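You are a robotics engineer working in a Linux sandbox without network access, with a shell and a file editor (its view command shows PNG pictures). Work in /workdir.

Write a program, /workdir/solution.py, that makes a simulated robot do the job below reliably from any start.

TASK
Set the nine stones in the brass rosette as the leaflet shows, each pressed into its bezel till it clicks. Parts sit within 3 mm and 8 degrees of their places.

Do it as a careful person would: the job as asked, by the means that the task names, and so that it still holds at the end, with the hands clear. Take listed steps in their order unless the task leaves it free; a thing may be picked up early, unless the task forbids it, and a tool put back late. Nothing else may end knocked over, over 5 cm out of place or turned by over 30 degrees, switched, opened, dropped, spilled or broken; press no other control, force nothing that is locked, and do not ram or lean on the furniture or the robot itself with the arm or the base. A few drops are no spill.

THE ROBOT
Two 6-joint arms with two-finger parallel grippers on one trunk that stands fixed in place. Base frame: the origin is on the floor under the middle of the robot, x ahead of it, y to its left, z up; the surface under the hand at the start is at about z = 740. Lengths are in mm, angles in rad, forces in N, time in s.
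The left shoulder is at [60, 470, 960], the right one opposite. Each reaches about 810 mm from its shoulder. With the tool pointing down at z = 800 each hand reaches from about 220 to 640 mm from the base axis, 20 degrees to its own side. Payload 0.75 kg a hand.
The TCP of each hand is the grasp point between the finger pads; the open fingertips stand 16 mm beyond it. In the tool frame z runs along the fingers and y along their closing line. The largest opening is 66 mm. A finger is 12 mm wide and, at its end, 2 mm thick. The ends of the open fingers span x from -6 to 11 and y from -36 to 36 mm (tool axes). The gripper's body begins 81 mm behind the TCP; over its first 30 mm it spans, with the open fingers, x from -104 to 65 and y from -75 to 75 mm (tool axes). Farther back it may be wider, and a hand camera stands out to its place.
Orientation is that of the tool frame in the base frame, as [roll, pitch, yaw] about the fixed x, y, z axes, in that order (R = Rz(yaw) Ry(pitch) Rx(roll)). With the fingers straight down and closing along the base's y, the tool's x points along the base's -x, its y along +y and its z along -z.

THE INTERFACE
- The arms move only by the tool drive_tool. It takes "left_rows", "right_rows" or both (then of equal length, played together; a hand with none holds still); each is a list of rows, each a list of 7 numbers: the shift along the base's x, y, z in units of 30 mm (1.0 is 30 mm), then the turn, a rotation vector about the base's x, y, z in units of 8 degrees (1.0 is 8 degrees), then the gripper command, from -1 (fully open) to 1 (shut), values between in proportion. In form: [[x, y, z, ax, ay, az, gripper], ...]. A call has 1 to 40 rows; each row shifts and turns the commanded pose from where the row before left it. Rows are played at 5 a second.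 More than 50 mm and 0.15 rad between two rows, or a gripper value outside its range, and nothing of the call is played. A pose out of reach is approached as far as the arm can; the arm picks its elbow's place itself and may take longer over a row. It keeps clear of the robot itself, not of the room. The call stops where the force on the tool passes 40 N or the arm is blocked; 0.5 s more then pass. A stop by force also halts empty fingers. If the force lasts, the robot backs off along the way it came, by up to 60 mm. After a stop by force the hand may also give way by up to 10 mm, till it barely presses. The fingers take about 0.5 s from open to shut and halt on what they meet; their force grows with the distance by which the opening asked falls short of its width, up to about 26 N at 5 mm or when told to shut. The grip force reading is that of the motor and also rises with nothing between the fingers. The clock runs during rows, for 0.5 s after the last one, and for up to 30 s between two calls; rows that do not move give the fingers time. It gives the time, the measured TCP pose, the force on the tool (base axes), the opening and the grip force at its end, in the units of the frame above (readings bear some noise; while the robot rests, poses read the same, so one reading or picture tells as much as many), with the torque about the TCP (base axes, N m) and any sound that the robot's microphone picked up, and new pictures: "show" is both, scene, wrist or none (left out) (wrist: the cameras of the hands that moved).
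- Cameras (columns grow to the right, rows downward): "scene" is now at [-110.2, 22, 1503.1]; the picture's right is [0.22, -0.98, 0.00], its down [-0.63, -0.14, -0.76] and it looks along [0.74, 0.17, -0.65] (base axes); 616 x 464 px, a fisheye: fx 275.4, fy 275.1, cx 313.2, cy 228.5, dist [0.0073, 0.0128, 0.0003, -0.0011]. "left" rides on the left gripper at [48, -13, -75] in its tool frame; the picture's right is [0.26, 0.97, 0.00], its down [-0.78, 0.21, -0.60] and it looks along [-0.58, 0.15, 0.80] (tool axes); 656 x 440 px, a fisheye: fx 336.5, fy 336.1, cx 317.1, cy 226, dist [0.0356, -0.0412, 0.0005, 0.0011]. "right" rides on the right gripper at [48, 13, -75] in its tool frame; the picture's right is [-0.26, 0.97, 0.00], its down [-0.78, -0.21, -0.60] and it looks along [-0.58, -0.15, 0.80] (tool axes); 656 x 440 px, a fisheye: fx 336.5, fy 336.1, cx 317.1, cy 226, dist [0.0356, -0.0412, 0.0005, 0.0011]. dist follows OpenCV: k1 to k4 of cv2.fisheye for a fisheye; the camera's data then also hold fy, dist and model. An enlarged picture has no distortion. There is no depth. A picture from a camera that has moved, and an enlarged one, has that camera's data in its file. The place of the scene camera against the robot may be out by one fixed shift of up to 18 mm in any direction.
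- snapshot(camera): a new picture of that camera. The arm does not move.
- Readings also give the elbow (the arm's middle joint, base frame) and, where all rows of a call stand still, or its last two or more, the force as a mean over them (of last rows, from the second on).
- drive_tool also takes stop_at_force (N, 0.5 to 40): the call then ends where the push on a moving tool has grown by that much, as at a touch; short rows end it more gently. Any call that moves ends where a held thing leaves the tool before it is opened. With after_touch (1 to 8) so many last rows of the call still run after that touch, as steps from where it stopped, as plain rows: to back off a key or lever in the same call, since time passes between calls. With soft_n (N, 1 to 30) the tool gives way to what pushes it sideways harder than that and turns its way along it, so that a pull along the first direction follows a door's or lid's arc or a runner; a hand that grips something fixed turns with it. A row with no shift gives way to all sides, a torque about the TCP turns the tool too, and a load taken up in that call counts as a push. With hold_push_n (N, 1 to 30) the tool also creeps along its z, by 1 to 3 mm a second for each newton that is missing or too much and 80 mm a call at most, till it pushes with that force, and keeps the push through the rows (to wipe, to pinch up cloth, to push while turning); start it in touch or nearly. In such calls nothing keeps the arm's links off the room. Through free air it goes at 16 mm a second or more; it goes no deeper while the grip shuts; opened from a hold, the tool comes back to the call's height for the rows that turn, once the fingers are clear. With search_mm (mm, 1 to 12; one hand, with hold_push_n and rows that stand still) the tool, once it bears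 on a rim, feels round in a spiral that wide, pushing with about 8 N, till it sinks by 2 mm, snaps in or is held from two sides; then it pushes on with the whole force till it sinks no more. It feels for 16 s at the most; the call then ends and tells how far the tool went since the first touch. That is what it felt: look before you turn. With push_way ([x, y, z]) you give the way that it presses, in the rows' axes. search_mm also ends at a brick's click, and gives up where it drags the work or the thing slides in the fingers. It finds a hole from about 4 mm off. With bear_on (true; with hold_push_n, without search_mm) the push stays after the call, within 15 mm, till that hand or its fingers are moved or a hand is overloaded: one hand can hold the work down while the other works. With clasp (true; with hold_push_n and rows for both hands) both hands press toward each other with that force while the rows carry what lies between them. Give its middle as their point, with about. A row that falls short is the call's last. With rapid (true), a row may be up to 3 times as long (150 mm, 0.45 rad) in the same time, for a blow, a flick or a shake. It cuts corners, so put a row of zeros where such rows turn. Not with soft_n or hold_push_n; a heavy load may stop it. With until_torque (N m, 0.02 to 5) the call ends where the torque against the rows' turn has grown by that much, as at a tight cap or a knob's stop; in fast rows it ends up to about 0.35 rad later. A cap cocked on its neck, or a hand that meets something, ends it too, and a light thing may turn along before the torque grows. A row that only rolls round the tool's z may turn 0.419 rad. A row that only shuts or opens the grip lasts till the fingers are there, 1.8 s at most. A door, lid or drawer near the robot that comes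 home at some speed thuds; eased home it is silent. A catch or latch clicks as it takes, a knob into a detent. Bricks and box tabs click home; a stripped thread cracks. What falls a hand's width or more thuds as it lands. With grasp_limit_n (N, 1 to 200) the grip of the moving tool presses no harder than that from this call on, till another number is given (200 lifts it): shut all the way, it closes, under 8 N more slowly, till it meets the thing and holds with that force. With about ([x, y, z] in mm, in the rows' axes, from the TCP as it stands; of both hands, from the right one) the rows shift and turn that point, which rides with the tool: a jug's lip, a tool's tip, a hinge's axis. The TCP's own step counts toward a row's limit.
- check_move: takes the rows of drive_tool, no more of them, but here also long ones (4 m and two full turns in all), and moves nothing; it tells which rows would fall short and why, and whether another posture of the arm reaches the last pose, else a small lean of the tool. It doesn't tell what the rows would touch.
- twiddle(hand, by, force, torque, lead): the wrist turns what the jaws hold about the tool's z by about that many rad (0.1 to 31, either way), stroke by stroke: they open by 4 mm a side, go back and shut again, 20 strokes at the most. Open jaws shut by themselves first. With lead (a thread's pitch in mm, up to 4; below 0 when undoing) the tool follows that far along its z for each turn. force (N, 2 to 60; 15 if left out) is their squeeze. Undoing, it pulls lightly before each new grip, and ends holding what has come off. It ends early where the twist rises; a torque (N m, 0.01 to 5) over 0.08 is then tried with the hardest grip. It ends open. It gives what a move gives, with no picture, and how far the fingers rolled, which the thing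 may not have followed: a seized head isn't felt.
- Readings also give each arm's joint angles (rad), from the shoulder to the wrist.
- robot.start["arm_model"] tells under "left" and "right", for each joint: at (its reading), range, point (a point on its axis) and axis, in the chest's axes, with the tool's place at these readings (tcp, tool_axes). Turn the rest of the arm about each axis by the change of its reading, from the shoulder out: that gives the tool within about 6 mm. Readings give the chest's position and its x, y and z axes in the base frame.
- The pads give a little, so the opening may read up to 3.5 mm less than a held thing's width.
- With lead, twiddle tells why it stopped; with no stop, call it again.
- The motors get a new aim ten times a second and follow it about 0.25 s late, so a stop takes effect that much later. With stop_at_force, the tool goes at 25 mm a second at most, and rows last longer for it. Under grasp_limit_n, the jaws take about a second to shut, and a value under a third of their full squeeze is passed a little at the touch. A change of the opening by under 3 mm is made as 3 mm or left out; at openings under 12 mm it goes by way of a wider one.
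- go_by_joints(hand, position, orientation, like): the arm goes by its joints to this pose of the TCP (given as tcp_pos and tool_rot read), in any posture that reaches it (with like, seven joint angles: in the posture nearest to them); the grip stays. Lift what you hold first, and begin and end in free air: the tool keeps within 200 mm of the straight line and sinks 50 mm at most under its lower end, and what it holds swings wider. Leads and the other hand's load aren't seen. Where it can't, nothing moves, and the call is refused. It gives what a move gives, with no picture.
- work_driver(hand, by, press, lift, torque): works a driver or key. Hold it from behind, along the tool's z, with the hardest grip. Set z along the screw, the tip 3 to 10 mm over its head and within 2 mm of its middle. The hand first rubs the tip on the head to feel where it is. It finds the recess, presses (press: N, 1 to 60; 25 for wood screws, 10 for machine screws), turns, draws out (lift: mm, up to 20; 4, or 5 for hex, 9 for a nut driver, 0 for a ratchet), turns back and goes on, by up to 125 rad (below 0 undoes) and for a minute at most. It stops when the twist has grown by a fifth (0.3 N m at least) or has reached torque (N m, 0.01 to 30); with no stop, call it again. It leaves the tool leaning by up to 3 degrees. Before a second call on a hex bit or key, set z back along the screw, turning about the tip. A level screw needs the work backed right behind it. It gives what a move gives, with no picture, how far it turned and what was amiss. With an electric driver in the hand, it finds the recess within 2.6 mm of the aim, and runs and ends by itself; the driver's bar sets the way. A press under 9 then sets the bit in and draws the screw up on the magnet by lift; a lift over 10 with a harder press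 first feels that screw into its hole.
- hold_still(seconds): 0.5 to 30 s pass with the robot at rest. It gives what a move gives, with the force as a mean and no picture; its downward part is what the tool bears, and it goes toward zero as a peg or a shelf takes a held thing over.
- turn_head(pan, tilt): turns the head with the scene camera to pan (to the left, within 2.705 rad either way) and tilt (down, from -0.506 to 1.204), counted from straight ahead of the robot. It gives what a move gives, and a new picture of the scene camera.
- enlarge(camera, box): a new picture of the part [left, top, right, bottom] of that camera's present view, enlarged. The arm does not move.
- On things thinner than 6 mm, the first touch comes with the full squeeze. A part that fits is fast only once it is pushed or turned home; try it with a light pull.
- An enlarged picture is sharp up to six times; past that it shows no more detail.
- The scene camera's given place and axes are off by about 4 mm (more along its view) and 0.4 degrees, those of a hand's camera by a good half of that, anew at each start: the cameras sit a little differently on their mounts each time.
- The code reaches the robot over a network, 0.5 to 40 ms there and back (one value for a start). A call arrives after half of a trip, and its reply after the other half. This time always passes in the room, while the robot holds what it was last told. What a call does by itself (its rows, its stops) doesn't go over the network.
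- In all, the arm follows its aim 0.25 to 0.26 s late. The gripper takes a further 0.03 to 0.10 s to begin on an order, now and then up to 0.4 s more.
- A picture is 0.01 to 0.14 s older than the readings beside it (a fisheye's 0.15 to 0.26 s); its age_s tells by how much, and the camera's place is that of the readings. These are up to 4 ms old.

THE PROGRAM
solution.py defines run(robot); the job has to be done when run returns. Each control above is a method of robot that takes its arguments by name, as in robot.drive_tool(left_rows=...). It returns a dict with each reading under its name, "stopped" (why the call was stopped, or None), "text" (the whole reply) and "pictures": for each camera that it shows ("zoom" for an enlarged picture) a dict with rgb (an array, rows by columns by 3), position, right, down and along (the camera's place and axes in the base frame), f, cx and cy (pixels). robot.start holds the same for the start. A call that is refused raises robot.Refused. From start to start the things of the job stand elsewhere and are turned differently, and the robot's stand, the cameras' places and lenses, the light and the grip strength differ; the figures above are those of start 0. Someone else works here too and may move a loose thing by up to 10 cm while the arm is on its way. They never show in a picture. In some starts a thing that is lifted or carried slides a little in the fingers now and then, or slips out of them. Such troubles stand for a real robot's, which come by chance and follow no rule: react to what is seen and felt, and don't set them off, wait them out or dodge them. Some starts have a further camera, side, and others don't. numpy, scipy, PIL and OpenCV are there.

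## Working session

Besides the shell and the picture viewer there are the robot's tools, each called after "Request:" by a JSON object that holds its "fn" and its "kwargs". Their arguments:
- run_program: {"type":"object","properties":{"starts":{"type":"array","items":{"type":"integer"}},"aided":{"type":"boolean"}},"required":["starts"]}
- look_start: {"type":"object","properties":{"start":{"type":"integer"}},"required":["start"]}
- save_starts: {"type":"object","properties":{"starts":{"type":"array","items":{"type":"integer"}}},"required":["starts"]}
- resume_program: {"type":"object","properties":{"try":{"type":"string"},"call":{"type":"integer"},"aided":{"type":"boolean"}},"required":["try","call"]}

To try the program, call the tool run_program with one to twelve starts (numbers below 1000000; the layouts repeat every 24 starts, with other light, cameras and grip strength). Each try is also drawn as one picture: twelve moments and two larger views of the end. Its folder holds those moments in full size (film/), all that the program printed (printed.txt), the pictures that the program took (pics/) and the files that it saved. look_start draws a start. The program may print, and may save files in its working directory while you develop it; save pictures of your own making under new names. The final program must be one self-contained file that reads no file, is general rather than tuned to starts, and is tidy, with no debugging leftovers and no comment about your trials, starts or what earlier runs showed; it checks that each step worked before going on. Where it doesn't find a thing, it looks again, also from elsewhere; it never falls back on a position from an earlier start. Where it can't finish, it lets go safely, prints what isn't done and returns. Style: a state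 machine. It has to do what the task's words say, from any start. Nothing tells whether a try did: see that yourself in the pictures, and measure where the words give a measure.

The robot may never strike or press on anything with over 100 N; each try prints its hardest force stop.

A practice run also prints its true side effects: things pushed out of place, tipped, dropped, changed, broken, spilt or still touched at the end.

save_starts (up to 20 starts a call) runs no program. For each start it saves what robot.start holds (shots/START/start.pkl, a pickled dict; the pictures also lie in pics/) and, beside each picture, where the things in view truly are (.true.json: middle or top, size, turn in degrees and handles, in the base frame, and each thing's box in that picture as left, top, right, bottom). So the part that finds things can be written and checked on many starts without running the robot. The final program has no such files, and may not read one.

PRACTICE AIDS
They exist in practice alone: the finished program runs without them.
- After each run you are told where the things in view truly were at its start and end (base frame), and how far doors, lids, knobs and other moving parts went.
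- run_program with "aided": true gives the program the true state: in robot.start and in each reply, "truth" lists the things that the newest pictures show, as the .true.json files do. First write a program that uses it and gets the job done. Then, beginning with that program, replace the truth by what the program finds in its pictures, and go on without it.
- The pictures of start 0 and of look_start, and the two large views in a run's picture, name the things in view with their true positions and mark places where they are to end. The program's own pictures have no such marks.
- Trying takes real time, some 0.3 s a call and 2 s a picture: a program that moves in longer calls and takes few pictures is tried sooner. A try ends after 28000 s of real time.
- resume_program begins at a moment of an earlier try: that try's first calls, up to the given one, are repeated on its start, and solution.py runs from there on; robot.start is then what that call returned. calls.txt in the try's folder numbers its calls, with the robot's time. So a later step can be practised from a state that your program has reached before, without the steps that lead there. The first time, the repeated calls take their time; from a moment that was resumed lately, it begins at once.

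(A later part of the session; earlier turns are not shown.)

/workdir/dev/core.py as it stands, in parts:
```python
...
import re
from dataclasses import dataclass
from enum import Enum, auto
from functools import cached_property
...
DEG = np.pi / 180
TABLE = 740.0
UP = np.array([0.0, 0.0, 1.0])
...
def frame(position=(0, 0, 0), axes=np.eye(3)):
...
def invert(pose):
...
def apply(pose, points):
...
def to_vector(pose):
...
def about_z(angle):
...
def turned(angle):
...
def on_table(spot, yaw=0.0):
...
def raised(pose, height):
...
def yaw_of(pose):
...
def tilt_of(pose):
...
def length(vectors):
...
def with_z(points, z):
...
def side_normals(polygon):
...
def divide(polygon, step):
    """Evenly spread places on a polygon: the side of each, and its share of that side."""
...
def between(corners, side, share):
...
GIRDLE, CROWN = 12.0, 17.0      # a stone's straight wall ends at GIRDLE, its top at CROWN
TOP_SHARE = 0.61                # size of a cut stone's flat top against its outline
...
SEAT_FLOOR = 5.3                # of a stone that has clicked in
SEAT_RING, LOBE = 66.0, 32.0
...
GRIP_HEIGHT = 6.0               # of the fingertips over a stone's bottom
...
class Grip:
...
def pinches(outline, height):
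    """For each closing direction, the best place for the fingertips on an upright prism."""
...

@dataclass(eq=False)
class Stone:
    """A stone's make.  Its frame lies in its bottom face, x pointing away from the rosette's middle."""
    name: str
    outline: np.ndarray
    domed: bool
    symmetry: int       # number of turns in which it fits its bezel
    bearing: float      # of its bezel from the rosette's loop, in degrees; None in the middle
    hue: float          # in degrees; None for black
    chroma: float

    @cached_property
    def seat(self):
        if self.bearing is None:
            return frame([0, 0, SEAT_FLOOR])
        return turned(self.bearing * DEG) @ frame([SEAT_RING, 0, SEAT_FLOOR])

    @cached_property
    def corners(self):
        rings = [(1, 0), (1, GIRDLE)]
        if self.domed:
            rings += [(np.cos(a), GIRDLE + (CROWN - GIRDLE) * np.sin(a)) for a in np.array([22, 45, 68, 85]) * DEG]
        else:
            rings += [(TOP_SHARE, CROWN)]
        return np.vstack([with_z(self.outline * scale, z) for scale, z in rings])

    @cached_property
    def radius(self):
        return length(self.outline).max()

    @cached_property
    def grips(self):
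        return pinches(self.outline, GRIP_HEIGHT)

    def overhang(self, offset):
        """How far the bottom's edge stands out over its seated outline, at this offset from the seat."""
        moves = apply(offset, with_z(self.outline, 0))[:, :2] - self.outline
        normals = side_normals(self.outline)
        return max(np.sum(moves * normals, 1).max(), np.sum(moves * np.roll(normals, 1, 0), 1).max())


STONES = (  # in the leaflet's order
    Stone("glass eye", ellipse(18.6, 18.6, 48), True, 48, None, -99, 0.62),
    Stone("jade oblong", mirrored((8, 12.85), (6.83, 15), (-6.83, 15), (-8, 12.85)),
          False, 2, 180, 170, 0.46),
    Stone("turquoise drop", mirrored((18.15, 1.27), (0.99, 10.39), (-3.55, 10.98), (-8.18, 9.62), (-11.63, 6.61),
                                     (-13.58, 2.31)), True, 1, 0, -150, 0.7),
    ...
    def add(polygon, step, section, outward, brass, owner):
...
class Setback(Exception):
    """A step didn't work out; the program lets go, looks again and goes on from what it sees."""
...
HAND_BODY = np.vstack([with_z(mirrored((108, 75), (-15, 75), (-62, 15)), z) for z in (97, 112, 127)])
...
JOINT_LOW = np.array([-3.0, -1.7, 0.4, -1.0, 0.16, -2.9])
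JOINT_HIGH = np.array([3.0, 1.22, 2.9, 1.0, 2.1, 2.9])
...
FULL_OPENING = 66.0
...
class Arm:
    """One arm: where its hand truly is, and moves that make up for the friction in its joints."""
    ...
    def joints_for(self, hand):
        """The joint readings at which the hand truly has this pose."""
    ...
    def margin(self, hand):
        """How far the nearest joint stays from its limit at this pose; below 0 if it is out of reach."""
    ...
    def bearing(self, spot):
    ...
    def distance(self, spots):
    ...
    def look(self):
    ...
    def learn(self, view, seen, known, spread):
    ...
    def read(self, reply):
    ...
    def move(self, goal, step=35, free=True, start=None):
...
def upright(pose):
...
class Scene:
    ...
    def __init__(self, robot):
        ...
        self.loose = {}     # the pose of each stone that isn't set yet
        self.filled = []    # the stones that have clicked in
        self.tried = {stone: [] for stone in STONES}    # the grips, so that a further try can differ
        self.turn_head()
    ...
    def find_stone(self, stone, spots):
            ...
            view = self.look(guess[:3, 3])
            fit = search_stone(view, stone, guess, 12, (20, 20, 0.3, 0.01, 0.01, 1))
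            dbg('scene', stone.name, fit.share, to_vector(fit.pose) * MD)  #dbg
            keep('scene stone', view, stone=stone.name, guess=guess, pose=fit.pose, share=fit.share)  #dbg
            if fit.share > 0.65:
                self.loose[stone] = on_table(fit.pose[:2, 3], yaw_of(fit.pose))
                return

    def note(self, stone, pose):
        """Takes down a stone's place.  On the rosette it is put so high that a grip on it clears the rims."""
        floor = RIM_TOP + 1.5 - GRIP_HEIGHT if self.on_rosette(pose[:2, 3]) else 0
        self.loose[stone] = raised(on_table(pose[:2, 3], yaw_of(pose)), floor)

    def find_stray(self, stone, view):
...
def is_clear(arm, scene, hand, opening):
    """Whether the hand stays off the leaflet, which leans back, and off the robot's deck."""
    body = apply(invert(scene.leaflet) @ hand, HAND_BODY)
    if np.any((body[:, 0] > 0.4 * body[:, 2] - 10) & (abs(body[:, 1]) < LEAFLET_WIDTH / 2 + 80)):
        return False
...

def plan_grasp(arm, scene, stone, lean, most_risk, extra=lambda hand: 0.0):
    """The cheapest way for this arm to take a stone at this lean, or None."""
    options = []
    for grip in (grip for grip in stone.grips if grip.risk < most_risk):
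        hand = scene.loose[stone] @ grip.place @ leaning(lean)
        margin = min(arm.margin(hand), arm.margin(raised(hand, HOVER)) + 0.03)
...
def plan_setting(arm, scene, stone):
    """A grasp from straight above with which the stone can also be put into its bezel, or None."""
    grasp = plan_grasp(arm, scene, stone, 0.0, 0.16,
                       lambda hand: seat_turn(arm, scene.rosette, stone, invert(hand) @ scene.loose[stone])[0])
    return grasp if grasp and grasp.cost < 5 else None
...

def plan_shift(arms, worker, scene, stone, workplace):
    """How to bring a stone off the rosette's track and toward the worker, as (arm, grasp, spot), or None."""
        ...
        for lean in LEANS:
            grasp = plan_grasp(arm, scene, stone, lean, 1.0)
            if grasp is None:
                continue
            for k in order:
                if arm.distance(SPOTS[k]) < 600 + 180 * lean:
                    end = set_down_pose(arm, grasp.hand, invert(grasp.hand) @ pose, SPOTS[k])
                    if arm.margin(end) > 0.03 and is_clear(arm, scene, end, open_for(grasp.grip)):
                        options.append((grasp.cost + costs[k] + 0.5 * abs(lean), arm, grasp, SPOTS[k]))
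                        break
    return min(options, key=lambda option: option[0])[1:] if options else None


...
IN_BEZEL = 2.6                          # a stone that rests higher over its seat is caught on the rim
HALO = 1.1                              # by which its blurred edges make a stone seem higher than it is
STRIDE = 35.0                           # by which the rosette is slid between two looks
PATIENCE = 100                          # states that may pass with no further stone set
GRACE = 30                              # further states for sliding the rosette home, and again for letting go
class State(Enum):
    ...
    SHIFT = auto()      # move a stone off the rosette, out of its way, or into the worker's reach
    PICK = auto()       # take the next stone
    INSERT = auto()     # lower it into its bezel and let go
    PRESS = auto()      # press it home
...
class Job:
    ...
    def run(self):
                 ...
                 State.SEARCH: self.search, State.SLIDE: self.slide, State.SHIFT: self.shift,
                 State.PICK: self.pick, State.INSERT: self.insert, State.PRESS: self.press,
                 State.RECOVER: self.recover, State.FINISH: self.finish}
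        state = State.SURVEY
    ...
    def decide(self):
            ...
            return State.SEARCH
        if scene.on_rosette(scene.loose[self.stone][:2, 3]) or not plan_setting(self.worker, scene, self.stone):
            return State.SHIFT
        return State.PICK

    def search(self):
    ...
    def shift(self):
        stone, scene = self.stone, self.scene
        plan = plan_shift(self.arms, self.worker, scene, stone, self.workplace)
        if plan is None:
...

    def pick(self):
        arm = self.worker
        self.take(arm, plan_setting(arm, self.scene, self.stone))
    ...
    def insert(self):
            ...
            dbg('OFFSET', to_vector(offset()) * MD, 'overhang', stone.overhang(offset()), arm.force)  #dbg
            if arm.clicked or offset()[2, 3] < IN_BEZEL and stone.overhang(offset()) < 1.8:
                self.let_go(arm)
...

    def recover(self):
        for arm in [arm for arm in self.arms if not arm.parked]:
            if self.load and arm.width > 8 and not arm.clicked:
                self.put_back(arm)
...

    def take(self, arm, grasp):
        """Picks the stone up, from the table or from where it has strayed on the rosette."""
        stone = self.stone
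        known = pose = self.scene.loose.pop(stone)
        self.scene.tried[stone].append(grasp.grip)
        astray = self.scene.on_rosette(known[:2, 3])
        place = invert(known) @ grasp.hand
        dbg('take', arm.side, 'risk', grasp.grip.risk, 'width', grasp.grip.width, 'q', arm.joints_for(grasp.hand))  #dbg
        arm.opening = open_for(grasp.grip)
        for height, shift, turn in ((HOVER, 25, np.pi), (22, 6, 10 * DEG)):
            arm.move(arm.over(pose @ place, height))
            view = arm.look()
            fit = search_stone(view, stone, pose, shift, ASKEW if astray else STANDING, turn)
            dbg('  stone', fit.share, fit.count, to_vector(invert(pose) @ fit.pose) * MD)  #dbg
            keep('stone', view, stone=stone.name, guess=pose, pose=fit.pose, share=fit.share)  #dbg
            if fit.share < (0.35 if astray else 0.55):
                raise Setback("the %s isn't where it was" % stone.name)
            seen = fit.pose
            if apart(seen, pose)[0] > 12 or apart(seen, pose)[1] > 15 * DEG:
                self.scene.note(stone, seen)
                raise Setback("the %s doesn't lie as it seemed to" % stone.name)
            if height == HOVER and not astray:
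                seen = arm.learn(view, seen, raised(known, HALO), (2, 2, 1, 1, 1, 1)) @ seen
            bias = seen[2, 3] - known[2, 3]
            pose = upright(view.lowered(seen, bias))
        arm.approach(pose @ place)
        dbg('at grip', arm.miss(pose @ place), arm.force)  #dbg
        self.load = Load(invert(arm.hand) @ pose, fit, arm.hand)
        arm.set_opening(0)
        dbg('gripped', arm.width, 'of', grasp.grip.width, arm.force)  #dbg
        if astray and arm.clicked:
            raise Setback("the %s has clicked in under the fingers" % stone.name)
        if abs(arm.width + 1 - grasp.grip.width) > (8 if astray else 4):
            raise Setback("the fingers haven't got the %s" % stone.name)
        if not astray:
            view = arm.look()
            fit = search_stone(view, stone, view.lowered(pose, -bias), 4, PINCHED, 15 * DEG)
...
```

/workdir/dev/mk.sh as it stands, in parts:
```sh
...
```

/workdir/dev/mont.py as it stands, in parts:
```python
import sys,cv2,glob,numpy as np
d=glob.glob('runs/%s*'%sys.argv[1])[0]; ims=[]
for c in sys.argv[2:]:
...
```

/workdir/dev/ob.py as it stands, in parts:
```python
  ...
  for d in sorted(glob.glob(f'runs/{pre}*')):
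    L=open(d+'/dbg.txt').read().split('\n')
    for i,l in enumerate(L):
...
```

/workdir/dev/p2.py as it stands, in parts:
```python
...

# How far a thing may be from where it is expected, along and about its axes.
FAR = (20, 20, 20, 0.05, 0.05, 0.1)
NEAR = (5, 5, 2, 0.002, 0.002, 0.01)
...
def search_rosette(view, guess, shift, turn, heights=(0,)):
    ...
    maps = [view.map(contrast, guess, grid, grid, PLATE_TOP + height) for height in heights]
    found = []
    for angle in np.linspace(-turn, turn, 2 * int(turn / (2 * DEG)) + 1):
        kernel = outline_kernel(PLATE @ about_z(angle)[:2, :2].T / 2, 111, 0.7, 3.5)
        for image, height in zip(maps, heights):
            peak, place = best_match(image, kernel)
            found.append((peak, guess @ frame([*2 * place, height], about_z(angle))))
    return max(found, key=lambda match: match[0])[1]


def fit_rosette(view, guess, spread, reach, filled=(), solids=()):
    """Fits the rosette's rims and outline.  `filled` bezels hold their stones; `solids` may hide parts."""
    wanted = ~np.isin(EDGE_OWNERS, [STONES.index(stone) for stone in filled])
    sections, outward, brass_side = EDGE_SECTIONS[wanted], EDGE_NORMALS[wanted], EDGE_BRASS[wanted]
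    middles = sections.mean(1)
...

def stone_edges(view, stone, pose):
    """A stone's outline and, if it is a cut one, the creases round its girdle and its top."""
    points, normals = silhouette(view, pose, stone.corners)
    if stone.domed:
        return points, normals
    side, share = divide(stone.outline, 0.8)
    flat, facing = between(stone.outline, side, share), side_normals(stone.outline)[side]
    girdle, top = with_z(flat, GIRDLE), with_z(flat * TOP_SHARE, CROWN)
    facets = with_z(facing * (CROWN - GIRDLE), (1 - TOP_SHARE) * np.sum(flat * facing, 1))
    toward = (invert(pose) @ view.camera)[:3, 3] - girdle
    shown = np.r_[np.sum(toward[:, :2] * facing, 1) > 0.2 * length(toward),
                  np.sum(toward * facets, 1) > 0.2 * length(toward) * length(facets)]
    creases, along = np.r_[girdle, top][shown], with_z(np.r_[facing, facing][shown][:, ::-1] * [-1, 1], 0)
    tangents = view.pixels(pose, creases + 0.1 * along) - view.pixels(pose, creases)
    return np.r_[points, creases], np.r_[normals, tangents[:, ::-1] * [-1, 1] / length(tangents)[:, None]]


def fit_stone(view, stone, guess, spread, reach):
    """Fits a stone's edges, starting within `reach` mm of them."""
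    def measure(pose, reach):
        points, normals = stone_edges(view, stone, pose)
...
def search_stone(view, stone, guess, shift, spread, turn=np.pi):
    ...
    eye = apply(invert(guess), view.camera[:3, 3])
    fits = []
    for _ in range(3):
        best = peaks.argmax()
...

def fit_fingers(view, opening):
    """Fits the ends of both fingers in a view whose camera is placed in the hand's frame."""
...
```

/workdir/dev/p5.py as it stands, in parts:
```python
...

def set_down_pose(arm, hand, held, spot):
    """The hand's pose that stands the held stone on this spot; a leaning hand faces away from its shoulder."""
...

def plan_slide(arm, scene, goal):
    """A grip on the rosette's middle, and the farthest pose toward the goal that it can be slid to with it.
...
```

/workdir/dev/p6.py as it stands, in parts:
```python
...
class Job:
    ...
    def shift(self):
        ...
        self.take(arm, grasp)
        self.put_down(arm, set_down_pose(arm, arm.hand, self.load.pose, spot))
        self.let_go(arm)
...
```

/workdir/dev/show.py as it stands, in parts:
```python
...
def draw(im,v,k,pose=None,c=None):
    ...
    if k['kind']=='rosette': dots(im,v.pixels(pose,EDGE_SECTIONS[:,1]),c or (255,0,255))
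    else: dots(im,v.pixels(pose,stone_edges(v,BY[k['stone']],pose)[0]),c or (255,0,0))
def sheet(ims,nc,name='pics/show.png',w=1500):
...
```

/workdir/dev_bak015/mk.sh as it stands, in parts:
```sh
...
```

```bash
cd /workdir && sed -i 's/stone.overhang(offset()) < 1.8/stone.overhang(offset()) < 1.7/' dev/p6.py && rm -rf dev_bak032 && cp -r dev dev_bak032 && python3 - <<'EOF'
p=open('dev/p1.py').read()
p=p.replace("from dataclasses import dataclass\n","from dataclasses import dataclass, replace\n")
old=p[p.index("@dataclass(eq=False)\nclass Stone:"):p.index("    def overhang(self, offset):")]
new='''@dataclass(eq=False)
class Stone:
    """A stone's make.  Its frame lies in its bottom face, x pointing away from the rosette's middle.

    The shape of a toppled stone is a copy with its frame on the table under it, and `fall` in that frame.
    """
    name: str
    outline: np.ndarray
    domed: bool
    symmetry: int       # number of turns in which it fits its bezel
    bearing: float      # of its bezel from the rosette's loop, in degrees; None in the middle
    hue: float          # in degrees; None for black
    chroma: float
    fall: np.ndarray = None

    @cached_property
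    def seat(self):
        if self.bearing is None:
            return frame([0, 0, SEAT_FLOOR])
        return turned(self.bearing * DEG) @ frame([SEAT_RING, 0, SEAT_FLOOR])

    @cached_property
    def own(self):
        return np.eye(4) if self.fall is None else self.fall

    @cached_property
    def corners(self):
        rings = [(1, 0), (1, GIRDLE)]
        if self.domed:
            rings += [(np.cos(a), GIRDLE + (CROWN - GIRDLE) * np.sin(a)) for a in np.array([22, 45, 68, 85]) * DEG]
        else:
            rings += [(TOP_SHARE, CROWN)]
        return apply(self.own, np.vstack([with_z(self.outline * scale, z) for scale, z in rings]))

    @cached_property
    def radius(self):
        return length(self.corners[:, :2]).max()

    @cached_property
    def grips(self):
        return pinches(cv2.convexHull(np.float32(self.corners[:, :2]))[:, 0], GRIP_HEIGHT)

    @cached_property
    def flanks(self):
        """Outward normals of the walls on which the stone can lie."""
        normals, ahead = side_normals(self.outline), np.roll(self.outline, -1, 0)
        sides, heights = ahead - self.outline, np.sum(self.outline * normals, 1)
        steady = (np.sum(self.outline * sides, 1) < 0) & (np.sum(ahead * sides, 1) > 0)
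        return normals[steady & ((length(sides) > 6) | (heights < 1.02 * heights.min()))]

    @cached_property
    def toppled(self):
        """Its shapes when it lies on its top, or on a wall with the top toward x."""
        def lying(axes, symmetry):
            middle = axes @ (CROWN / 2 * UP)
            floor = (self.corners @ axes[2]).min()
            return replace(self, symmetry=symmetry, fall=frame(-with_z(middle[:2], floor), axes))

        return [lying(np.diag([1.0, -1.0, -1.0]), self.symmetry),
                *(lying(np.array([UP, [-y, x, 0], [-x, -y, 0]]), 1)
                  for x, y in self.flanks[:len(self.flanks) // self.symmetry])]

'''
p=p.replace(old,new)
open('dev/p1.py','w').write(p)
p=open('dev/p2.py').read()
old=p[p.index("def stone_edges(view, stone, pose):"):p.index("def fit_stone(")]
new='''def stone_edges(view, stone, pose):
    """A stone's outline and the creases that show: round its bottom and, if it is cut, its girdle and top."""
    points, normals = silhouette(view, pose, stone.corners)
    side, share = divide(stone.outline, 0.8)
    flat, facing = between(stone.outline, side, share), side_normals(stone.outline)[side]
    walls, facets = with_z(facing, 0), with_z(facing * (CROWN - GIRDLE), (1 - TOP_SHARE) * np.sum(flat * facing, 1))
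    rings = [(with_z(flat, 0), -UP, walls)]
    if not stone.domed:
        rings += [(with_z(flat, GIRDLE), walls, facets), (with_z(flat * TOP_SHARE, CROWN), facets, UP)]
    own = pose @ stone.own
    for ring, *faces in rings:
        toward = (invert(own) @ view.camera)[:3, 3] - ring
        shown = np.all([np.sum(toward * face, 1) > 0.2 * length(toward) * length(face) for face in faces], 0)
        tangents = (view.pixels(own, ring + 0.1 * np.cross(UP, walls)) - view.pixels(own, ring))[shown]
        points = np.r_[points, apply(stone.own, ring[shown])]
        normals = np.r_[normals, tangents[:, ::-1] * [-1, 1] / length(tangents)[:, None]]
    return points, normals


'''
p=p.replace(old,new)
open('dev/p2.py','w').write(p)
EOF
dev/mk.sh; cat > dev/tp.py <<'EOF'
import sys; sys.path.insert(0,'/workdir/dev')
from show import *
from multiprocessing import Pool
def job(a):
    d,i=a; k=keeps(d)[i]; s=BY[k['stone']]; v=View(picture(d,k['call']),k['camera']); g=k['guess']
    sp=STANDING if k['kind']=='stone' else (20,20,.3,.01,.01,1)
    g=frame([*k['pose'][:2,3],g[2,3]],about_z(yaw_of(g)))
    return d[5:],k['call'],k['kind'],s.name,k['share'],[search_stone(v,x,g,8,sp).share for x in (s,*s.toppled)]
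if __name__=='__main__':
    import importlib.util
    sp=importlib.util.spec_from_file_location('old','/workdir/dev_bak032/core.py'); old=importlib.util.module_from_spec(sp); sp.loader.exec_module(old)
    for s,o in zip(STONES,old.STONES): print(s.name,len(s.flanks),[round(t.corners[:,2].max(),1) for t in s.toppled],'grips same',max(abs(a.risk-b.risk) for a,b in zip(s.grips,o.grips)).round(3))
    J=[]
    for pre in sys.argv[1:]:
        for d in sorted(glob.glob(f'runs/{pre}*')):
            K=keeps(d); J+=[(d,i) for i,k in enumerate(K) if k['kind']=='stone' and k['share']>.3 and not (K[i-1]['kind']=='stone' and K[i-1]['call']==k['call']-2)]
    t=time.time()
    with Pool(4) as P: R=P.map(job,J,8)
    pickle.dump(R,open('/tmp/tp.pkl','wb')); print(len(R),time.time()-t)
    for s in STONES:
        a=np.array([r[5] for r in R if r[3]==s.name]); m=a[:,0]-a[:,1:].max(1)
        print('%-21s'%s.name,len(a),'upright',np.percentile(a[:,0],[0,50]),'others max',a[:,1:].max(0),'lead',np.percentile(m,[0,5,50]))
EOF
nproc; OMP_NUM_THREADS=1 python3 dev/tp.py 021 032
```

```text
2
glass eye 48 [np.float64(17.0), np.float64(37.1)] grips same 0.0
jade oblong 4 [np.float64(17.0), np.float64(30.0), np.float64(16.0)] grips same 0.0
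turquoise drop 2 [np.float64(17.0), np.float64(22.0), np.float64(22.0)] grips same 0.0
onyx hexagon 6 [np.float64(17.0), np.float64(23.4)] grips same 0.0
lapis oval 4 [np.float64(17.0), np.float64(19.8), np.float64(19.8)] grips same 0.0
rose quartz marquise 4 [np.float64(17.0), np.float64(17.9), np.float64(17.9)] grips same 0.0
carnelian square 4 [np.float64(17.0), np.float64(22.0)] grips same 0.0
amethyst trapeze 4 [np.float64(17.0), np.float64(27.6), np.float64(20.2), np.float64(27.6), np.float64(20.2)] grips same 0.0
citrine triangle 3 [np.float64(17.0), np.float64(24.0)] grips same 0.0
196 98.15192604064941
glass eye             25 upright [0.86 0.94] others max [1.  0.5] lead [-0.02 -0.01 -0.  ]
jade oblong           24 upright [0.72 0.83] others max [1.   0.7  0.69] lead [-0.2  -0.19 -0.13]
turquoise drop        25 upright [0.94 0.99] others max [1.   0.64 0.67] lead [-0.   -0.    0.02]
onyx hexagon          26 upright [0.68 0.82] others max [0.99 0.6 ] lead [-0.16 -0.14 -0.06]
lapis oval            18 upright [0.87 0.95] others max [1.   0.66 0.67] lead [-0.01  0.    0.02]
rose quartz marquise  17 upright [0.95 0.99] others max [1.   0.71 0.61] lead [-0. -0.  0.]
carnelian square      18 upright [0.77 0.83] others max [1.   0.75] lead [-0.22 -0.22 -0.15]
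amethyst trapeze      20 upright [0.61 0.84] others max [1.   0.55 0.55 0.62 0.63] lead [-0.33 -0.22 -0.15]
citrine triangle      23 upright [0.73 0.82] others max [1.   0.52] lead [-0.26 -0.24 -0.17]
```

```bash
cd /workdir && python3 - <<'EOF'
p=open('dev/p1.py').read()
p=p.replace('''    def overhang(self, offset):''','''    @cached_property
    def on_top(self):
        return self.own[2, 2] < -0.5

    @cached_property
    def tipping_grips(self):
        """Grips on a toppled shape, each with its x away from a face onto which the stone can be tipped next."""
        grips = []
        for x, y in self.flanks if self.on_top else [(-1, 0)]:
            turn = turned(np.arctan2(y, -x))
            local = apply(invert(turn), self.corners)
            low, high = local[:, 1].min(), local[:, 1].max()
            middle = (local[local[:, 1] < low + 0.7].mean(0) + local[local[:, 1] > high - 0.7].mean(0)) / 2
            grips.append(Grip(turn @ frame(middle), high - low, 0.002 * (high - low)))
        return grips

    def overhang(self, offset):''')
open('dev/p1.py','w').write(p)

p=open('dev/p2.py').read()
p=p.replace('''def fit_fingers(view, opening):''','''def search_fallen(view, stone, guess, shift, spread):
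    """Finds a stone that may have toppled; returns the shape that it shows, and that one's fit.

    A stone on its top shows the outline of one that stands, only higher by its crown.
    """
    shape, fit = stone, search_stone(view, stone, guess, shift, spread)
    if spread is STANDING and fit.pose[2, 3] > guess[2, 3] + HALO + 0.6 * (CROWN - GIRDLE):
        shape = stone.toppled[0]
        fit = search_stone(view, shape, guess, shift, spread)
    found = [(shape, fit), *((side, search_stone(view, side, guess, shift, spread)) for side in stone.toppled[1:])]
    dbg('  fallen', np.array([f.share for _, f in found]), 'dz', np.array([f.pose[2, 3] - guess[2, 3] for _, f in found]), shape is stone)  #dbg
    return max(found, key=lambda match: match[1].share + 0.05 * (match[0] is shape))


def fit_fingers(view, opening):''')
p=p.replace('''
# How far a thing may be from''','''HALO = 1.1      # by which its blurred edges make a stone seem higher than it is

# How far a thing may be from''',1)
open('dev/p2.py','w').write(p)

p=open('dev/p4.py').read()
p=p.replace('''        self.filled = []    # the stones that have clicked in
''','''        self.shapes = {}    # the shape that each of them showed last: itself, unless it has toppled
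        self.filled = []    # the stones that have clicked in
        self.doubtful = set()   # the stones that may have fallen
''')
p=p.replace('''            fit = search_stone(view, stone, guess, 12, (20, 20, 0.3, 0.01, 0.01, 1))
''','''            shape, fit = self.search(view, stone, guess, 12, (20, 20, 0.3, 0.01, 0.01, 1))
''')
p=p.replace('''                self.loose[stone] = on_table(fit.pose[:2, 3], yaw_of(fit.pose))
                return

    def note(self, stone, pose):
''','''                self.note(stone, shape, fit.pose)
                return

    def search(self, view, stone, guess, shift, spread):
        if stone in self.doubtful:
            return search_fallen(view, stone, guess, shift, spread)
        return stone, search_stone(view, stone, guess, shift, spread)

    def note(self, stone, shape, pose):
''')
p=p.replace('''        self.loose[stone] = raised(on_table(pose[:2, 3], yaw_of(pose)), floor)
''','''        self.loose[stone], self.shapes[stone] = raised(on_table(pose[:2, 3], yaw_of(pose)), floor), shape
''')
old=p[p.index("        fits = []\n        for spot in ((self.rosette @ stone.seat)"):]
p=p.replace(old,'''        found = []
        for spot in ((self.rosette @ stone.seat)[:2, 3], *find_blobs(view, stone, allowed)):
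            guess, spread = (raised(on_table(spot), 7), ASKEW) if self.on_rosette(spot) else (on_table(spot), STANDING)
            if within(view, view.pixels(guess, [UP])).all():
                shape, fit = search_fallen(view, stone, guess, 15, spread)
                dbg('stray', stone.name, fit.share, fit.count, to_vector(fit.pose) * MD)  #dbg
                keep('stray', view, stone=stone.name, shape=([stone] + stone.toppled).index(shape), guess=guess, pose=fit.pose, share=fit.share)  #dbg
                if fit.share > 0.55 and self.is_free(fit.pose[:2, 3]):
                    found.append((fit.share, shape, fit.pose))
        if found:
            self.note(stone, *max(found, key=lambda match: match[0])[1:])
        return bool(found)
''')
p=p.replace("keep('scene stone', view, stone=stone.name, guess","keep('scene stone', view, stone=stone.name, shape=([stone] + stone.toppled).index(shape), guess")
open('dev/p4.py','w').write(p)

p=open('dev/p5.py').read()
p=p.replace('''def plan_grasp(arm, scene, stone, lean, most_risk, extra=lambda hand: 0.0):
    """The cheapest way for this arm to take a stone at this lean, or None."""
    options = []
    for grip in (grip for grip in stone.grips if grip.risk < most_risk):
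''','''def plan_grasp(arm, scene, stone, grips, lean, extra=lambda hand: 0.0):
    """The cheapest way for this arm to take a stone by one of these grips at this lean, or None."""
    options = []
    for grip in grips:
''')
p=p.replace("grasp = plan_grasp(arm, scene, stone, 0.0, 0.16,\n","grasp = plan_grasp(arm, scene, stone, [grip for grip in stone.grips if grip.risk < 0.16], 0.0,\n")
p=p.replace("grasp = plan_grasp(arm, scene, stone, lean, 1.0)","grasp = plan_grasp(arm, scene, stone, scene.shapes[stone].grips, lean)")
old=p[p.index("def plan_shift("):p.index("    options = []\n    for arm in arms:\n        for lean in LEANS:")]
p=p.replace(old,'''def free_spots(worker, scene, stone, workplace):
    """Where a stone can be laid off the rosette's track, as (cost, spot), the handiest for the worker first."""
    way = length(SPOTS - scene.loose[stone][:2, 3])
    others = [other[:2, 3] for name, other in scene.loose.items() if name is not stone]
    room = np.min([length(SPOTS - other) for other in others] + [np.full(len(SPOTS), 100.0)], 0)
    gap = track_gap(scene.rosette, workplace, SPOTS)
    costs = (0.02 * np.maximum(worker.distance(SPOTS) - PICK_REACH, 0) + 0.002 * way
             + 0.01 * np.maximum(75 - room, 0) + 0.01 * np.maximum(55 - gap, 0))
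    return [(costs[k], SPOTS[k]) for k in costs.argsort() if room[k] > 52 and gap[k] > 36 and way[k] > 25]


def plan_shift(arms, scene, stone, spots):
    """How to bring a stone to one of these spots, as (arm, grasp, spot), or None."""
    pose = scene.loose[stone]
''')
p=p.replace('''            for k in order:
                if arm.distance(SPOTS[k]) < 600 + 180 * lean:
                    end = set_down_pose(arm, grasp.hand, invert(grasp.hand) @ pose, SPOTS[k])
                    if arm.margin(end) > 0.03 and is_clear(arm, scene, end, open_for(grasp.grip)):
                        options.append((grasp.cost + costs[k] + 0.5 * abs(lean), arm, grasp, SPOTS[k]))
                        break
    return min(options, key=lambda option: option[0])[1:] if options else None
''','''            for cost, spot in spots:
                if arm.distance(spot) < 600 + 180 * lean:
                    end = set_down_pose(arm, grasp.hand, invert(grasp.hand) @ pose, spot)
                    if arm.margin(end) > 0.03 and is_clear(arm, scene, end, open_for(grasp.grip)):
                        options.append((grasp.cost + cost + 0.5 * abs(lean), arm, grasp, spot))
                        break
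    return min(options, key=lambda option: option[0])[1:] if options else None


def tipping_pose(arm, shape, held, spot):
    """The pose, leaning forward as far as a hand can, at which the held stone touches the table at this spot."""
    hand = on_table(spot, arm.bearing(spot)) @ leaning(LEANS[-1])
    return raised(hand, TABLE - apply(hand @ held, shape.corners)[:, 2].min())


def plan_tipping(arms, scene, stone, spots):
    """How to tip a stone from its top onto a wall, or from a wall onto its bottom, as (arm, grasp, spot), or None.

    The hand takes it leaning back and lets go leaning forward.
    """
    shape, options = scene.shapes[stone], []
    for lean in np.array([-30] if shape.on_top else [-30, -12, -5]) * DEG:
        grips = []
        for grip in shape.tipping_grips:
            depth = min(7.0, grip.place[2, 3] + 5 * np.sin(lean))
            grips.append(replace(grip, place=grip.place @ frame([(depth - 3) * np.tan(lean), 0, -depth])))
        for arm in arms:
            grasp = plan_grasp(arm, scene, stone, grips, lean)
            for cost, spot in spots if grasp else ():
                end = tipping_pose(arm, shape, invert(grasp.hand) @ scene.loose[stone], spot)
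                if arm.margin(end) > 0.03 and is_clear(arm, scene, end, open_for(grasp.grip)):
                    options.append((grasp.cost + 0.1 * cost + abs(lean + 12 * DEG), arm, grasp, spot))
                    break
    return min(options, key=lambda option: option[0])[1:] if options else None
''')
p=p.replace('''    """Whether the hand stays off the leaflet, which leans back, and off the robot's deck."""
    body = apply(invert(scene.leaflet) @ hand, HAND_BODY)
''','''    """Whether the hand's body stays off the stones, the leaflet, which leans back, and the robot's deck."""
    low = [corner[:2] for corner in apply(hand, HAND_BODY) if corner[2] < TABLE + 30]
    if any(length(corner - pose[:2, 3]) < 55 for corner in low for pose in (scene.rosette, *scene.stones().values())):
        return False
    body = apply(invert(scene.leaflet) @ hand, HAND_BODY)
''')
open('dev/p5.py','w').write(p)

p=open('dev/p6.py').read()
p=p.replace("HALO = 1.1                              # by which its blurred edges make a stone seem higher than it is\n","")
p=p.replace("    PICK = auto()       # take the next stone\n","    TIP = auto()        # turn a stone that has toppled\n    PICK = auto()       # take the next stone\n")
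p=p.replace('''                 State.PICK: self.pick, State.INSERT: self.insert, State.PRESS: self.press,
''','''                 State.TIP: self.tip, State.PICK: self.pick, State.INSERT: self.insert, State.PRESS: self.press,
''')
p=p.replace('''        if scene.on_rosette(scene.loose[self.stone][:2, 3]) or not plan_setting(self.worker, scene, self.stone):
            return State.SHIFT
        return State.PICK
''','''        if scene.on_rosette(scene.loose[self.stone][:2, 3]):
            return State.SHIFT
        if scene.shapes[self.stone] is not self.stone:
            return State.TIP
        return State.PICK if plan_setting(self.worker, scene, self.stone) else State.SHIFT
''')
p=p.replace("plan = plan_shift(self.arms, self.worker, scene, stone, self.workplace)","plan = plan_shift(self.arms, scene, stone, free_spots(self.worker, scene, stone, self.workplace))")
p=p.replace('''    def pick(self):
''','''    def tip(self):
        stone, scene = self.stone, self.scene
        plan = plan_tipping(self.arms, scene, stone, free_spots(self.worker, scene, stone, self.workplace))
        if plan is None:
            return State.SHIFT
        arm, grasp, spot = plan
        dbg('tip', arm.side, tilt_of(grasp.hand) / DEG, spot)  #dbg
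        self.take(arm, grasp)
        end = tipping_pose(arm, scene.shapes[stone], self.load.pose, spot)
        arm.rise(70)
        arm.move(raised(end, 60), step=25)
        self.put_down(arm, end)
        self.let_go(arm)
        return State.SURVEY

    def pick(self):
''')
p=p.replace('''    def recover(self):
''','''    def recover(self):
        self.scene.doubtful.add(self.stone)
''')
old=p[p.index("    def take(self, arm, grasp):"):p.index("        arm.approach(pose @ place)")]
p=p.replace(old,'''    def take(self, arm, grasp):
        """Picks the stone up, from the table or from where it has strayed on the rosette."""
        stone, scene = self.stone, self.scene
        shape = scene.shapes[stone]
        known = pose = scene.loose.pop(stone)
        scene.tried[stone].append(grasp.grip)
        astray = scene.on_rosette(known[:2, 3])
        standing = shape is stone and not astray
        place = invert(known) @ grasp.hand
        dbg('take', arm.side, 'risk', grasp.grip.risk, 'width', grasp.grip.width, 'q', arm.joints_for(grasp.hand))  #dbg
        arm.opening = open_for(grasp.grip)
        for height, shift, turn in ((HOVER, 25, np.pi), (22, 6, 10 * DEG)):
            arm.move(arm.over(pose @ place, height))
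            view = arm.look()
            if height == HOVER and not astray:
                shown, fit = scene.search(view, stone, pose, shift, STANDING)
            else:
                shown, fit = shape, search_stone(view, shape, pose, shift, ASKEW if astray else STANDING, turn)
            dbg('  stone', fit.share, fit.count, to_vector(invert(pose) @ fit.pose) * MD, ([stone] + stone.toppled).index(shown))  #dbg
            keep('stone', view, stone=stone.name, shape=([stone] + stone.toppled).index(shown), guess=pose, pose=fit.pose, share=fit.share)  #dbg
            if fit.share < (0.35 if astray else 0.55):
                raise Setback("the %s isn't where it was" % stone.name)
            seen = fit.pose
            if shown is not shape or apart(seen, pose)[0] > 12 or apart(seen, pose)[1] > 15 * DEG:
                scene.note(stone, shown, seen)
                raise Setback("the %s doesn't lie as it seemed to" % stone.name)
            if height == HOVER and standing:
                seen = arm.learn(view, seen, raised(known, HALO), (2, 2, 1, 1, 1, 1)) @ seen
            bias = seen[2, 3] - known[2, 3]
            pose = upright(view.lowered(seen, bias))
''')
p=p.replace('''> (8 if astray else 4):''','''> (4 if standing else 8):''').replace('''        if not astray:
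            view = arm.look()''','''        if standing:
            view = arm.look()''')
open('dev/p6.py','w').write(p)
p=open('dev/show.py').read()
p=p.replace("stone_edges(v,BY[k['stone']],pose)","stone_edges(v,([BY[k['stone']]]+BY[k['stone']].toppled)[k.get('shape',0)],pose)")
open('dev/show.py','w').write(p)
EOF
dev/mk.sh; cat > dev/tq.py <<'EOF'
import sys; sys.path.insert(0,'/workdir/dev')
from core import *
import collections,types
L=pickle.load(open('runs/032_start36/log.pkl','rb'))['log']
rb=types.SimpleNamespace(start=L[0][2]); arms=[Arm(rb,s) for s in('left','right')]
sc=Scene.__new__(Scene); sc.rosette=on_table((400,-115)); sc.leaflet=on_table((745,-40)); sc.filled=list(STONES[:1]); sc.tried={s:[] for s in STONES}
rng=np.random.default_rng(0); C=collections.Counter(); t=time.time()
for n in range(150):
    s=STONES[rng.integers(1,9)]; sh=s.toppled[rng.integers(len(s.toppled))]
    while True:
        p=rng.uniform((270,-380),(620,300))
        if length(p-(400,-115))>125: break
    sc.loose={s:on_table(p,rng.uniform(-3.14,3.14))}; sc.shapes={s:sh}; k=0
    for k in range(5):
        spots=free_spots(arms[1],sc,s,sc.rosette[:2,3]); plan=plan_tipping(arms,sc,s,spots)
        if plan: break
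        plan=plan_shift(arms,sc,s,spots)
        if not plan: k=9; break
        arm,g,spot=plan; held=invert(g.hand)@sc.loose[s]; sc.loose[s]=set_down_pose(arm,g.hand,held,spot)@held; sc.tried[s].append(g.grip)
    sc.tried[s]=[]; C[(bool(sh.on_top),k)]+=1
print(sorted(C.items()),time.time()-t)
EOF
python3 dev/tq.py
```

```text
[((False, 0), 33), ((False, 1), 42), ((False, 2), 1), ((False, 4), 33), ((True, 0), 14), ((True, 1), 11), ((True, 2), 1), ((True, 3), 1), ((True, 4), 14)] 273.7318971157074
```

```bash
cd /workdir && cat > dev/tq2.py <<'EOF'
exec(open('dev/tq.py').read().split('rng=')[0])
s=STONES[1]; sh=s.toppled[2]; arm=arms[1]
for lean in (-30,-12,-5):
  for p in ((300,-300),(450,-300),(300,15),(560,-300)):
    row=''
    for yaw in range(0,360,15):
        sc.loose={s:on_table(p,arm.bearing(np.array(p))+yaw*DEG)}; hand=sc.loose[s]@frame([0,0,2])@leaning(lean*DEG)
        q=arm.joints_for(hand); m=np.minimum(q-JOINT_LOW,JOINT_HIGH-q)
        row+= str(m.argmin()) if m.min()<0 else ('.' if is_clear(arm,sc,hand,46) else 'c')
    print(lean,p,int(arm.distance(np.array(p))),row)
sc.loose={s:on_table((450,-300))}
for arm in arms:
    ok=[tuple(sp) for c,sp in free_spots(arms[1],sc,s,sc.rosette[:2,3]) if arm.margin(e:=tipping_pose(arm,sh,frame([0,0,-2]),sp))>0.03 and is_clear(arm,sc,e,46)]
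    print(arm.side,len(ok),np.array(ok[:4]).tolist(),arm.distance(np.array(ok)).min() if ok else 0,arm.distance(np.array(ok)).max() if ok else 0)
print([ (m['at'],m['range']) for m in L[0][2]['arm_model']['right']['joints']] if 'joints' in L[0][2]['arm_model']['right'] else str(L[0][2]['arm_model']['right'])[:900])
EOF
python3 dev/tq2.py
```

```text
-30 (300, -300) 294 .....ccc333333333.......
-30 (450, -300) 425 .........3333333........
-30 (300, 15) 541 11111ccccccc5.......1111
-30 (560, -300) 528 1111........5........111
-12 (300, -300) 294 ......cccccc5cc.........
-12 (450, -300) 425 ............5...........
-12 (300, 15) 541 ....cccccccc5...........
-12 (560, -300) 528 ............5...........
-5 (300, -300) 294 ......cccccc5c..........
-5 (450, -300) 425 ............5...........
-5 (300, 15) 541 ....cccc.ccc5...........
-5 (560, -300) 528 ............5...........
left 0 [] 0 0
right 2 [[495.0, 120.0], [450.0, 150.0]] 732.4616030891995 733.0245562053157
{'at': [1.08053, 0.45815, 0.0, 0.89431, 0.0007, 1.80764, 1.07512], 'range': [[-3.05433, 3.05433], [-1.81514, 1.22173], [0.0, 0.0], [0.03491, 3.10669], [-3.05433, 3.05433], [-1.8326, 2.19911], [-3.05433, 3.05433]], 'point': [[60.0, -470.0, -48.0], [60.0, -470.0, 0.0], [60.0, -470.0, 0.0], [147.6, -305.8, 242.7], [239.6, -133.6, 286.1], [285.5, -47.5, 307.8], [284.6, -49.1, 203.0]], 'axis': [[0.0, 0.0, 1.0], [-0.8822, 0.4709, 0.0], [0.0, 0.0, 0.0], [-0.8822, 0.4709, 0.0], [0.4597, 0.8612, 0.2168], [-0.8822, 0.4708, 0.0006], [-0.0092, -0.0159, -0.9998]], 'slides': [False, False, False, False, False, False, False], 'tcp': [283.8, -50.7, 108.0], 'tool_axes': [[-1.0, -0.0047, 0.0085], [-0.0048, 0.9999, -0.0158], [-0.0084, -0.0159, -0.9998]]}
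```

```bash
cd /workdir && python3 - <<'EOF'
p=open('dev/p5.py').read()
old=p[p.index("def tipping_pose("):p.index("def plan_slide(")]
p=p.replace(old,'''def plan_tipping(arms, scene, stone, spots):
    """How to tip a stone from its top onto a wall, or from a wall onto its bottom, or None.

    The hand takes it leaning back and lets go leaning forward.  Gives the arm, the grasp and that last pose.
    """
    shape, options = scene.shapes[stone], []
    for arm in arms:
        ends = (raised(on_table(spot, arm.bearing(spot) + heading), 6) @ leaning(LEANS[-1])
                for _, spot in spots if 330 < arm.distance(spot) < 470
                for heading in np.array([135, -135, 110, -110]) * DEG)
        end = next((end for end in ends if min(arm.margin(end), arm.margin(raised(end, 70))) > 0.08
                    and is_clear(arm, scene, end, FULL_OPENING)), None)
        for lean in np.array([-30] if shape.on_top else [-30, -12, -5]) * DEG:
            grips = []
            for grip in shape.tipping_grips:
                depth = min(7.0, grip.place[2, 3] + 5 * np.sin(lean))
                grips.append(replace(grip, place=grip.place @ frame([(depth - 3) * np.tan(lean), 0, -depth])))
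            grasp = plan_grasp(arm, scene, stone, grips, lean)
            if grasp and end is not None:
                options.append((grasp.cost + abs(lean + 12 * DEG), arm, grasp, end))
    return min(options, key=lambda option: option[0])[1:] if options else None


''')
p=p.replace('''    low = [corner[:2] for corner in apply(hand, HAND_BODY) if corner[2] < TABLE + 30]
    if any(length(corner - pose[:2, 3]) < 55 for corner in low for pose in (scene.rosette, *scene.stones().values())):
        return False
''','''    for low in (corner[:2] for corner in apply(hand, HAND_BODY) if corner[2] < TABLE + 30):
        if scene.on_rosette(low) or any(length(low - pose[:2, 3]) < 55 for pose in scene.stones().values()):
            return False
''')
p=p.replace("stays off the stones, the leaflet","stays off the parts, the leaflet")
open('dev/p5.py','w').write(p)
p=open('dev/p6.py').read()
p=p.replace('''        arm, grasp, spot = plan
        dbg('tip', arm.side, tilt_of(grasp.hand) / DEG, spot)  #dbg
        self.take(arm, grasp)
        end = tipping_pose(arm, scene.shapes[stone], self.load.pose, spot)
        arm.rise(70)
        arm.move(raised(end, 60), step=25)
        self.put_down(arm, end)
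''','''        arm, grasp, end = plan
        dbg('tip', arm.side, tilt_of(grasp.hand) / DEG, end[:3, 3], arm.joints_for(end))  #dbg
        self.take(arm, grasp)
        arm.rise(75)
        arm.move(raised(end, 70), step=25)
        self.put_down(arm, raised(end, TABLE - apply(end @ self.load.pose, scene.shapes[stone].corners)[:, 2].min()))
''')
open('dev/p6.py','w').write(p)
EOF
dev/mk.sh; python3 dev/tq.py
```

```text
[((False, 0), 87), ((False, 1), 13), ((False, 2), 1), ((False, 4), 8), ((True, 0), 39), ((True, 1), 2)] 37.61111330986023
```

```bash
cd /workdir && python3 - <<'EOF'
p=open('dev/p5.py').read()
old=p[p.index("def set_down_pose("):p.index("def free_spots(")]
p=p.replace(old,'''def set_down_pose(arm, hand, shape, held, spot):
    """The hand's pose that puts the held stone on this spot; a leaning hand faces away from its shoulder.

    A toppled stone is also turned, since it may have lain so that no hand could tip it.
    """
    stone = hand @ held
    heading = arm.bearing(stone[:2, 3]) if tilt_of(hand) < 4 * DEG else yaw_of(hand)
    twist = 0 if shape.fall is None else 70 * DEG
    return on_table(spot, yaw_of(stone) + arm.bearing(spot) - heading + twist) @ invert(held)


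''')
p=p.replace('''    pose = scene.loose[stone]
    options = []
    for arm in arms:
        for lean in LEANS:
            grasp = plan_grasp(arm, scene, stone, scene.shapes[stone].grips, lean)''','''    pose, shape, options = scene.loose[stone], scene.shapes[stone], []
    for arm in arms:
        for lean in LEANS:
            grasp = plan_grasp(arm, scene, stone, shape.grips, lean)''')
p=p.replace("set_down_pose(arm, grasp.hand, invert(grasp.hand) @ pose, spot)","set_down_pose(arm, grasp.hand, shape, invert(grasp.hand) @ pose, spot)")
open('dev/p5.py','w').write(p)
p=open('dev/p6.py').read()
p=p.replace("set_down_pose(arm, arm.hand, self.load.pose, spot)","set_down_pose(arm, arm.hand, scene.shapes[stone], self.load.pose, spot)")
open('dev/p6.py','w').write(p)
p=open('dev/tq.py').read()
p=p.replace("set_down_pose(arm,g.hand,held,spot)","set_down_pose(arm,g.hand,sh,held,spot)")
open('dev/tq.py','w').write(p)
EOF
dev/mk.sh; python3 dev/tq.py; cat dev/e4.py
```

```text
[((False, 0), 87), ((False, 1), 18), ((False, 2), 3), ((False, 3), 1), ((True, 0), 39), ((True, 1), 2)] 15.3364839553833

class Dropper(Job):
    dropped = set()
    def insert(self):
        arm, stone = self.worker, self.stone
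        if stone in self.dropped: return super().insert()
        self.dropped.add(stone)
        rng = np.random.default_rng(int(abs(self.robot.start['left_tcp_pos'][0]) * 10) + len(self.dropped))
        seat = self.scene.rosette @ stone.seat @ turned(seat_turn(arm, self.scene.rosette, stone, self.load.pose)[1])
        goal = raised(seat, CARRY - SEAT_FLOOR) @ invert(self.load.pose)
        way = arm.hand[:3, 3] - goal[:3, 3]; way[2] = 0
        back = rng.choice([rng.uniform(0, 6), rng.uniform(6, 70), rng.uniform(6, 70)])
        goal[:3, 3] += way / length(way) * back
        arm.clicked = False
        arm.move(goal, step=25)
        o = arm.opening
        arm.set_opening(arm.width + 12); arm.set_opening(0)
        dbg('DROPPED', stone.name, back, (arm.hand @ self.load.pose)[:3, 3], arm.width)
        raise Setback('dropped the %s %.0f before its seat' % (stone.name, back))

def experiment(robot):
    Dropper(robot).run()
```

```bash
cd /workdir && dev/mk.sh dev/e4.py && cat > dev/story.py <<'EOF'
"""story.py RUN [from to]: states, setbacks and the true tilt of the stone being dealt with"""
import sys,glob,pickle,re
d=glob.glob('runs/%s*'%sys.argv[1])[0]; LOG=pickle.load(open(d+'/log.pkl','rb'))['log']
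lo,hi=map(int,sys.argv[2:4]) if len(sys.argv)>3 else (0,1e9)
def truth(call,name):
    for i in range(call,max(call-3,0),-1):
        for t in LOG[i][2].get('truth') or []:
            if t['name'].startswith(name): return '[%.0f %.0f %.0f t%s]'%(*t['centre'],t.get('tilt'))
    return '[?]'
name=''; out=[]
for l in open(d+'/dbg.txt'):
    w=l.split()
    if len(w)<2 or not w[0].isdigit() or not lo<=int(w[0])<=hi: 
        if 'Traceback' in l or 'Error' in l: print(l)
        continue
    c=int(w[0])
    if w[1]=='==':
        if w[2] in('PICK','SHIFT','TIP','SEARCH'):
            n=' '.join(w[3:])
            out.append(('\n\n%s: '%n if n!=name else ' | ')+'%d %s'%(c,w[2])); name=n
        if w[2]=='PRESS': out.append(' PRESS')
    if w[1]=='DROPPED': out.append(' DROP')
    if w[1]=='stone' and last!='stone': out.append(' s%s=%s%s'%(w[-1],w[2],truth(c,name)))
    if w[1]=='stray' and float(re.findall(r'\d\.\d\d',l)[0])>.55: out.append(' stray %s%s'%(re.findall(r'\d\.\d\d',l)[0],truth(c,name)))
    if w[1]=='SETBACK' and 'dropped' not in l: out.append(' !'+l.split('SETBACK')[1].replace('the '+name,'').strip()[:60])
    if w[1] not in('learn','fallen'): last=w[1]
print(''.join(out))
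EOF
```

```text
(no output)
```

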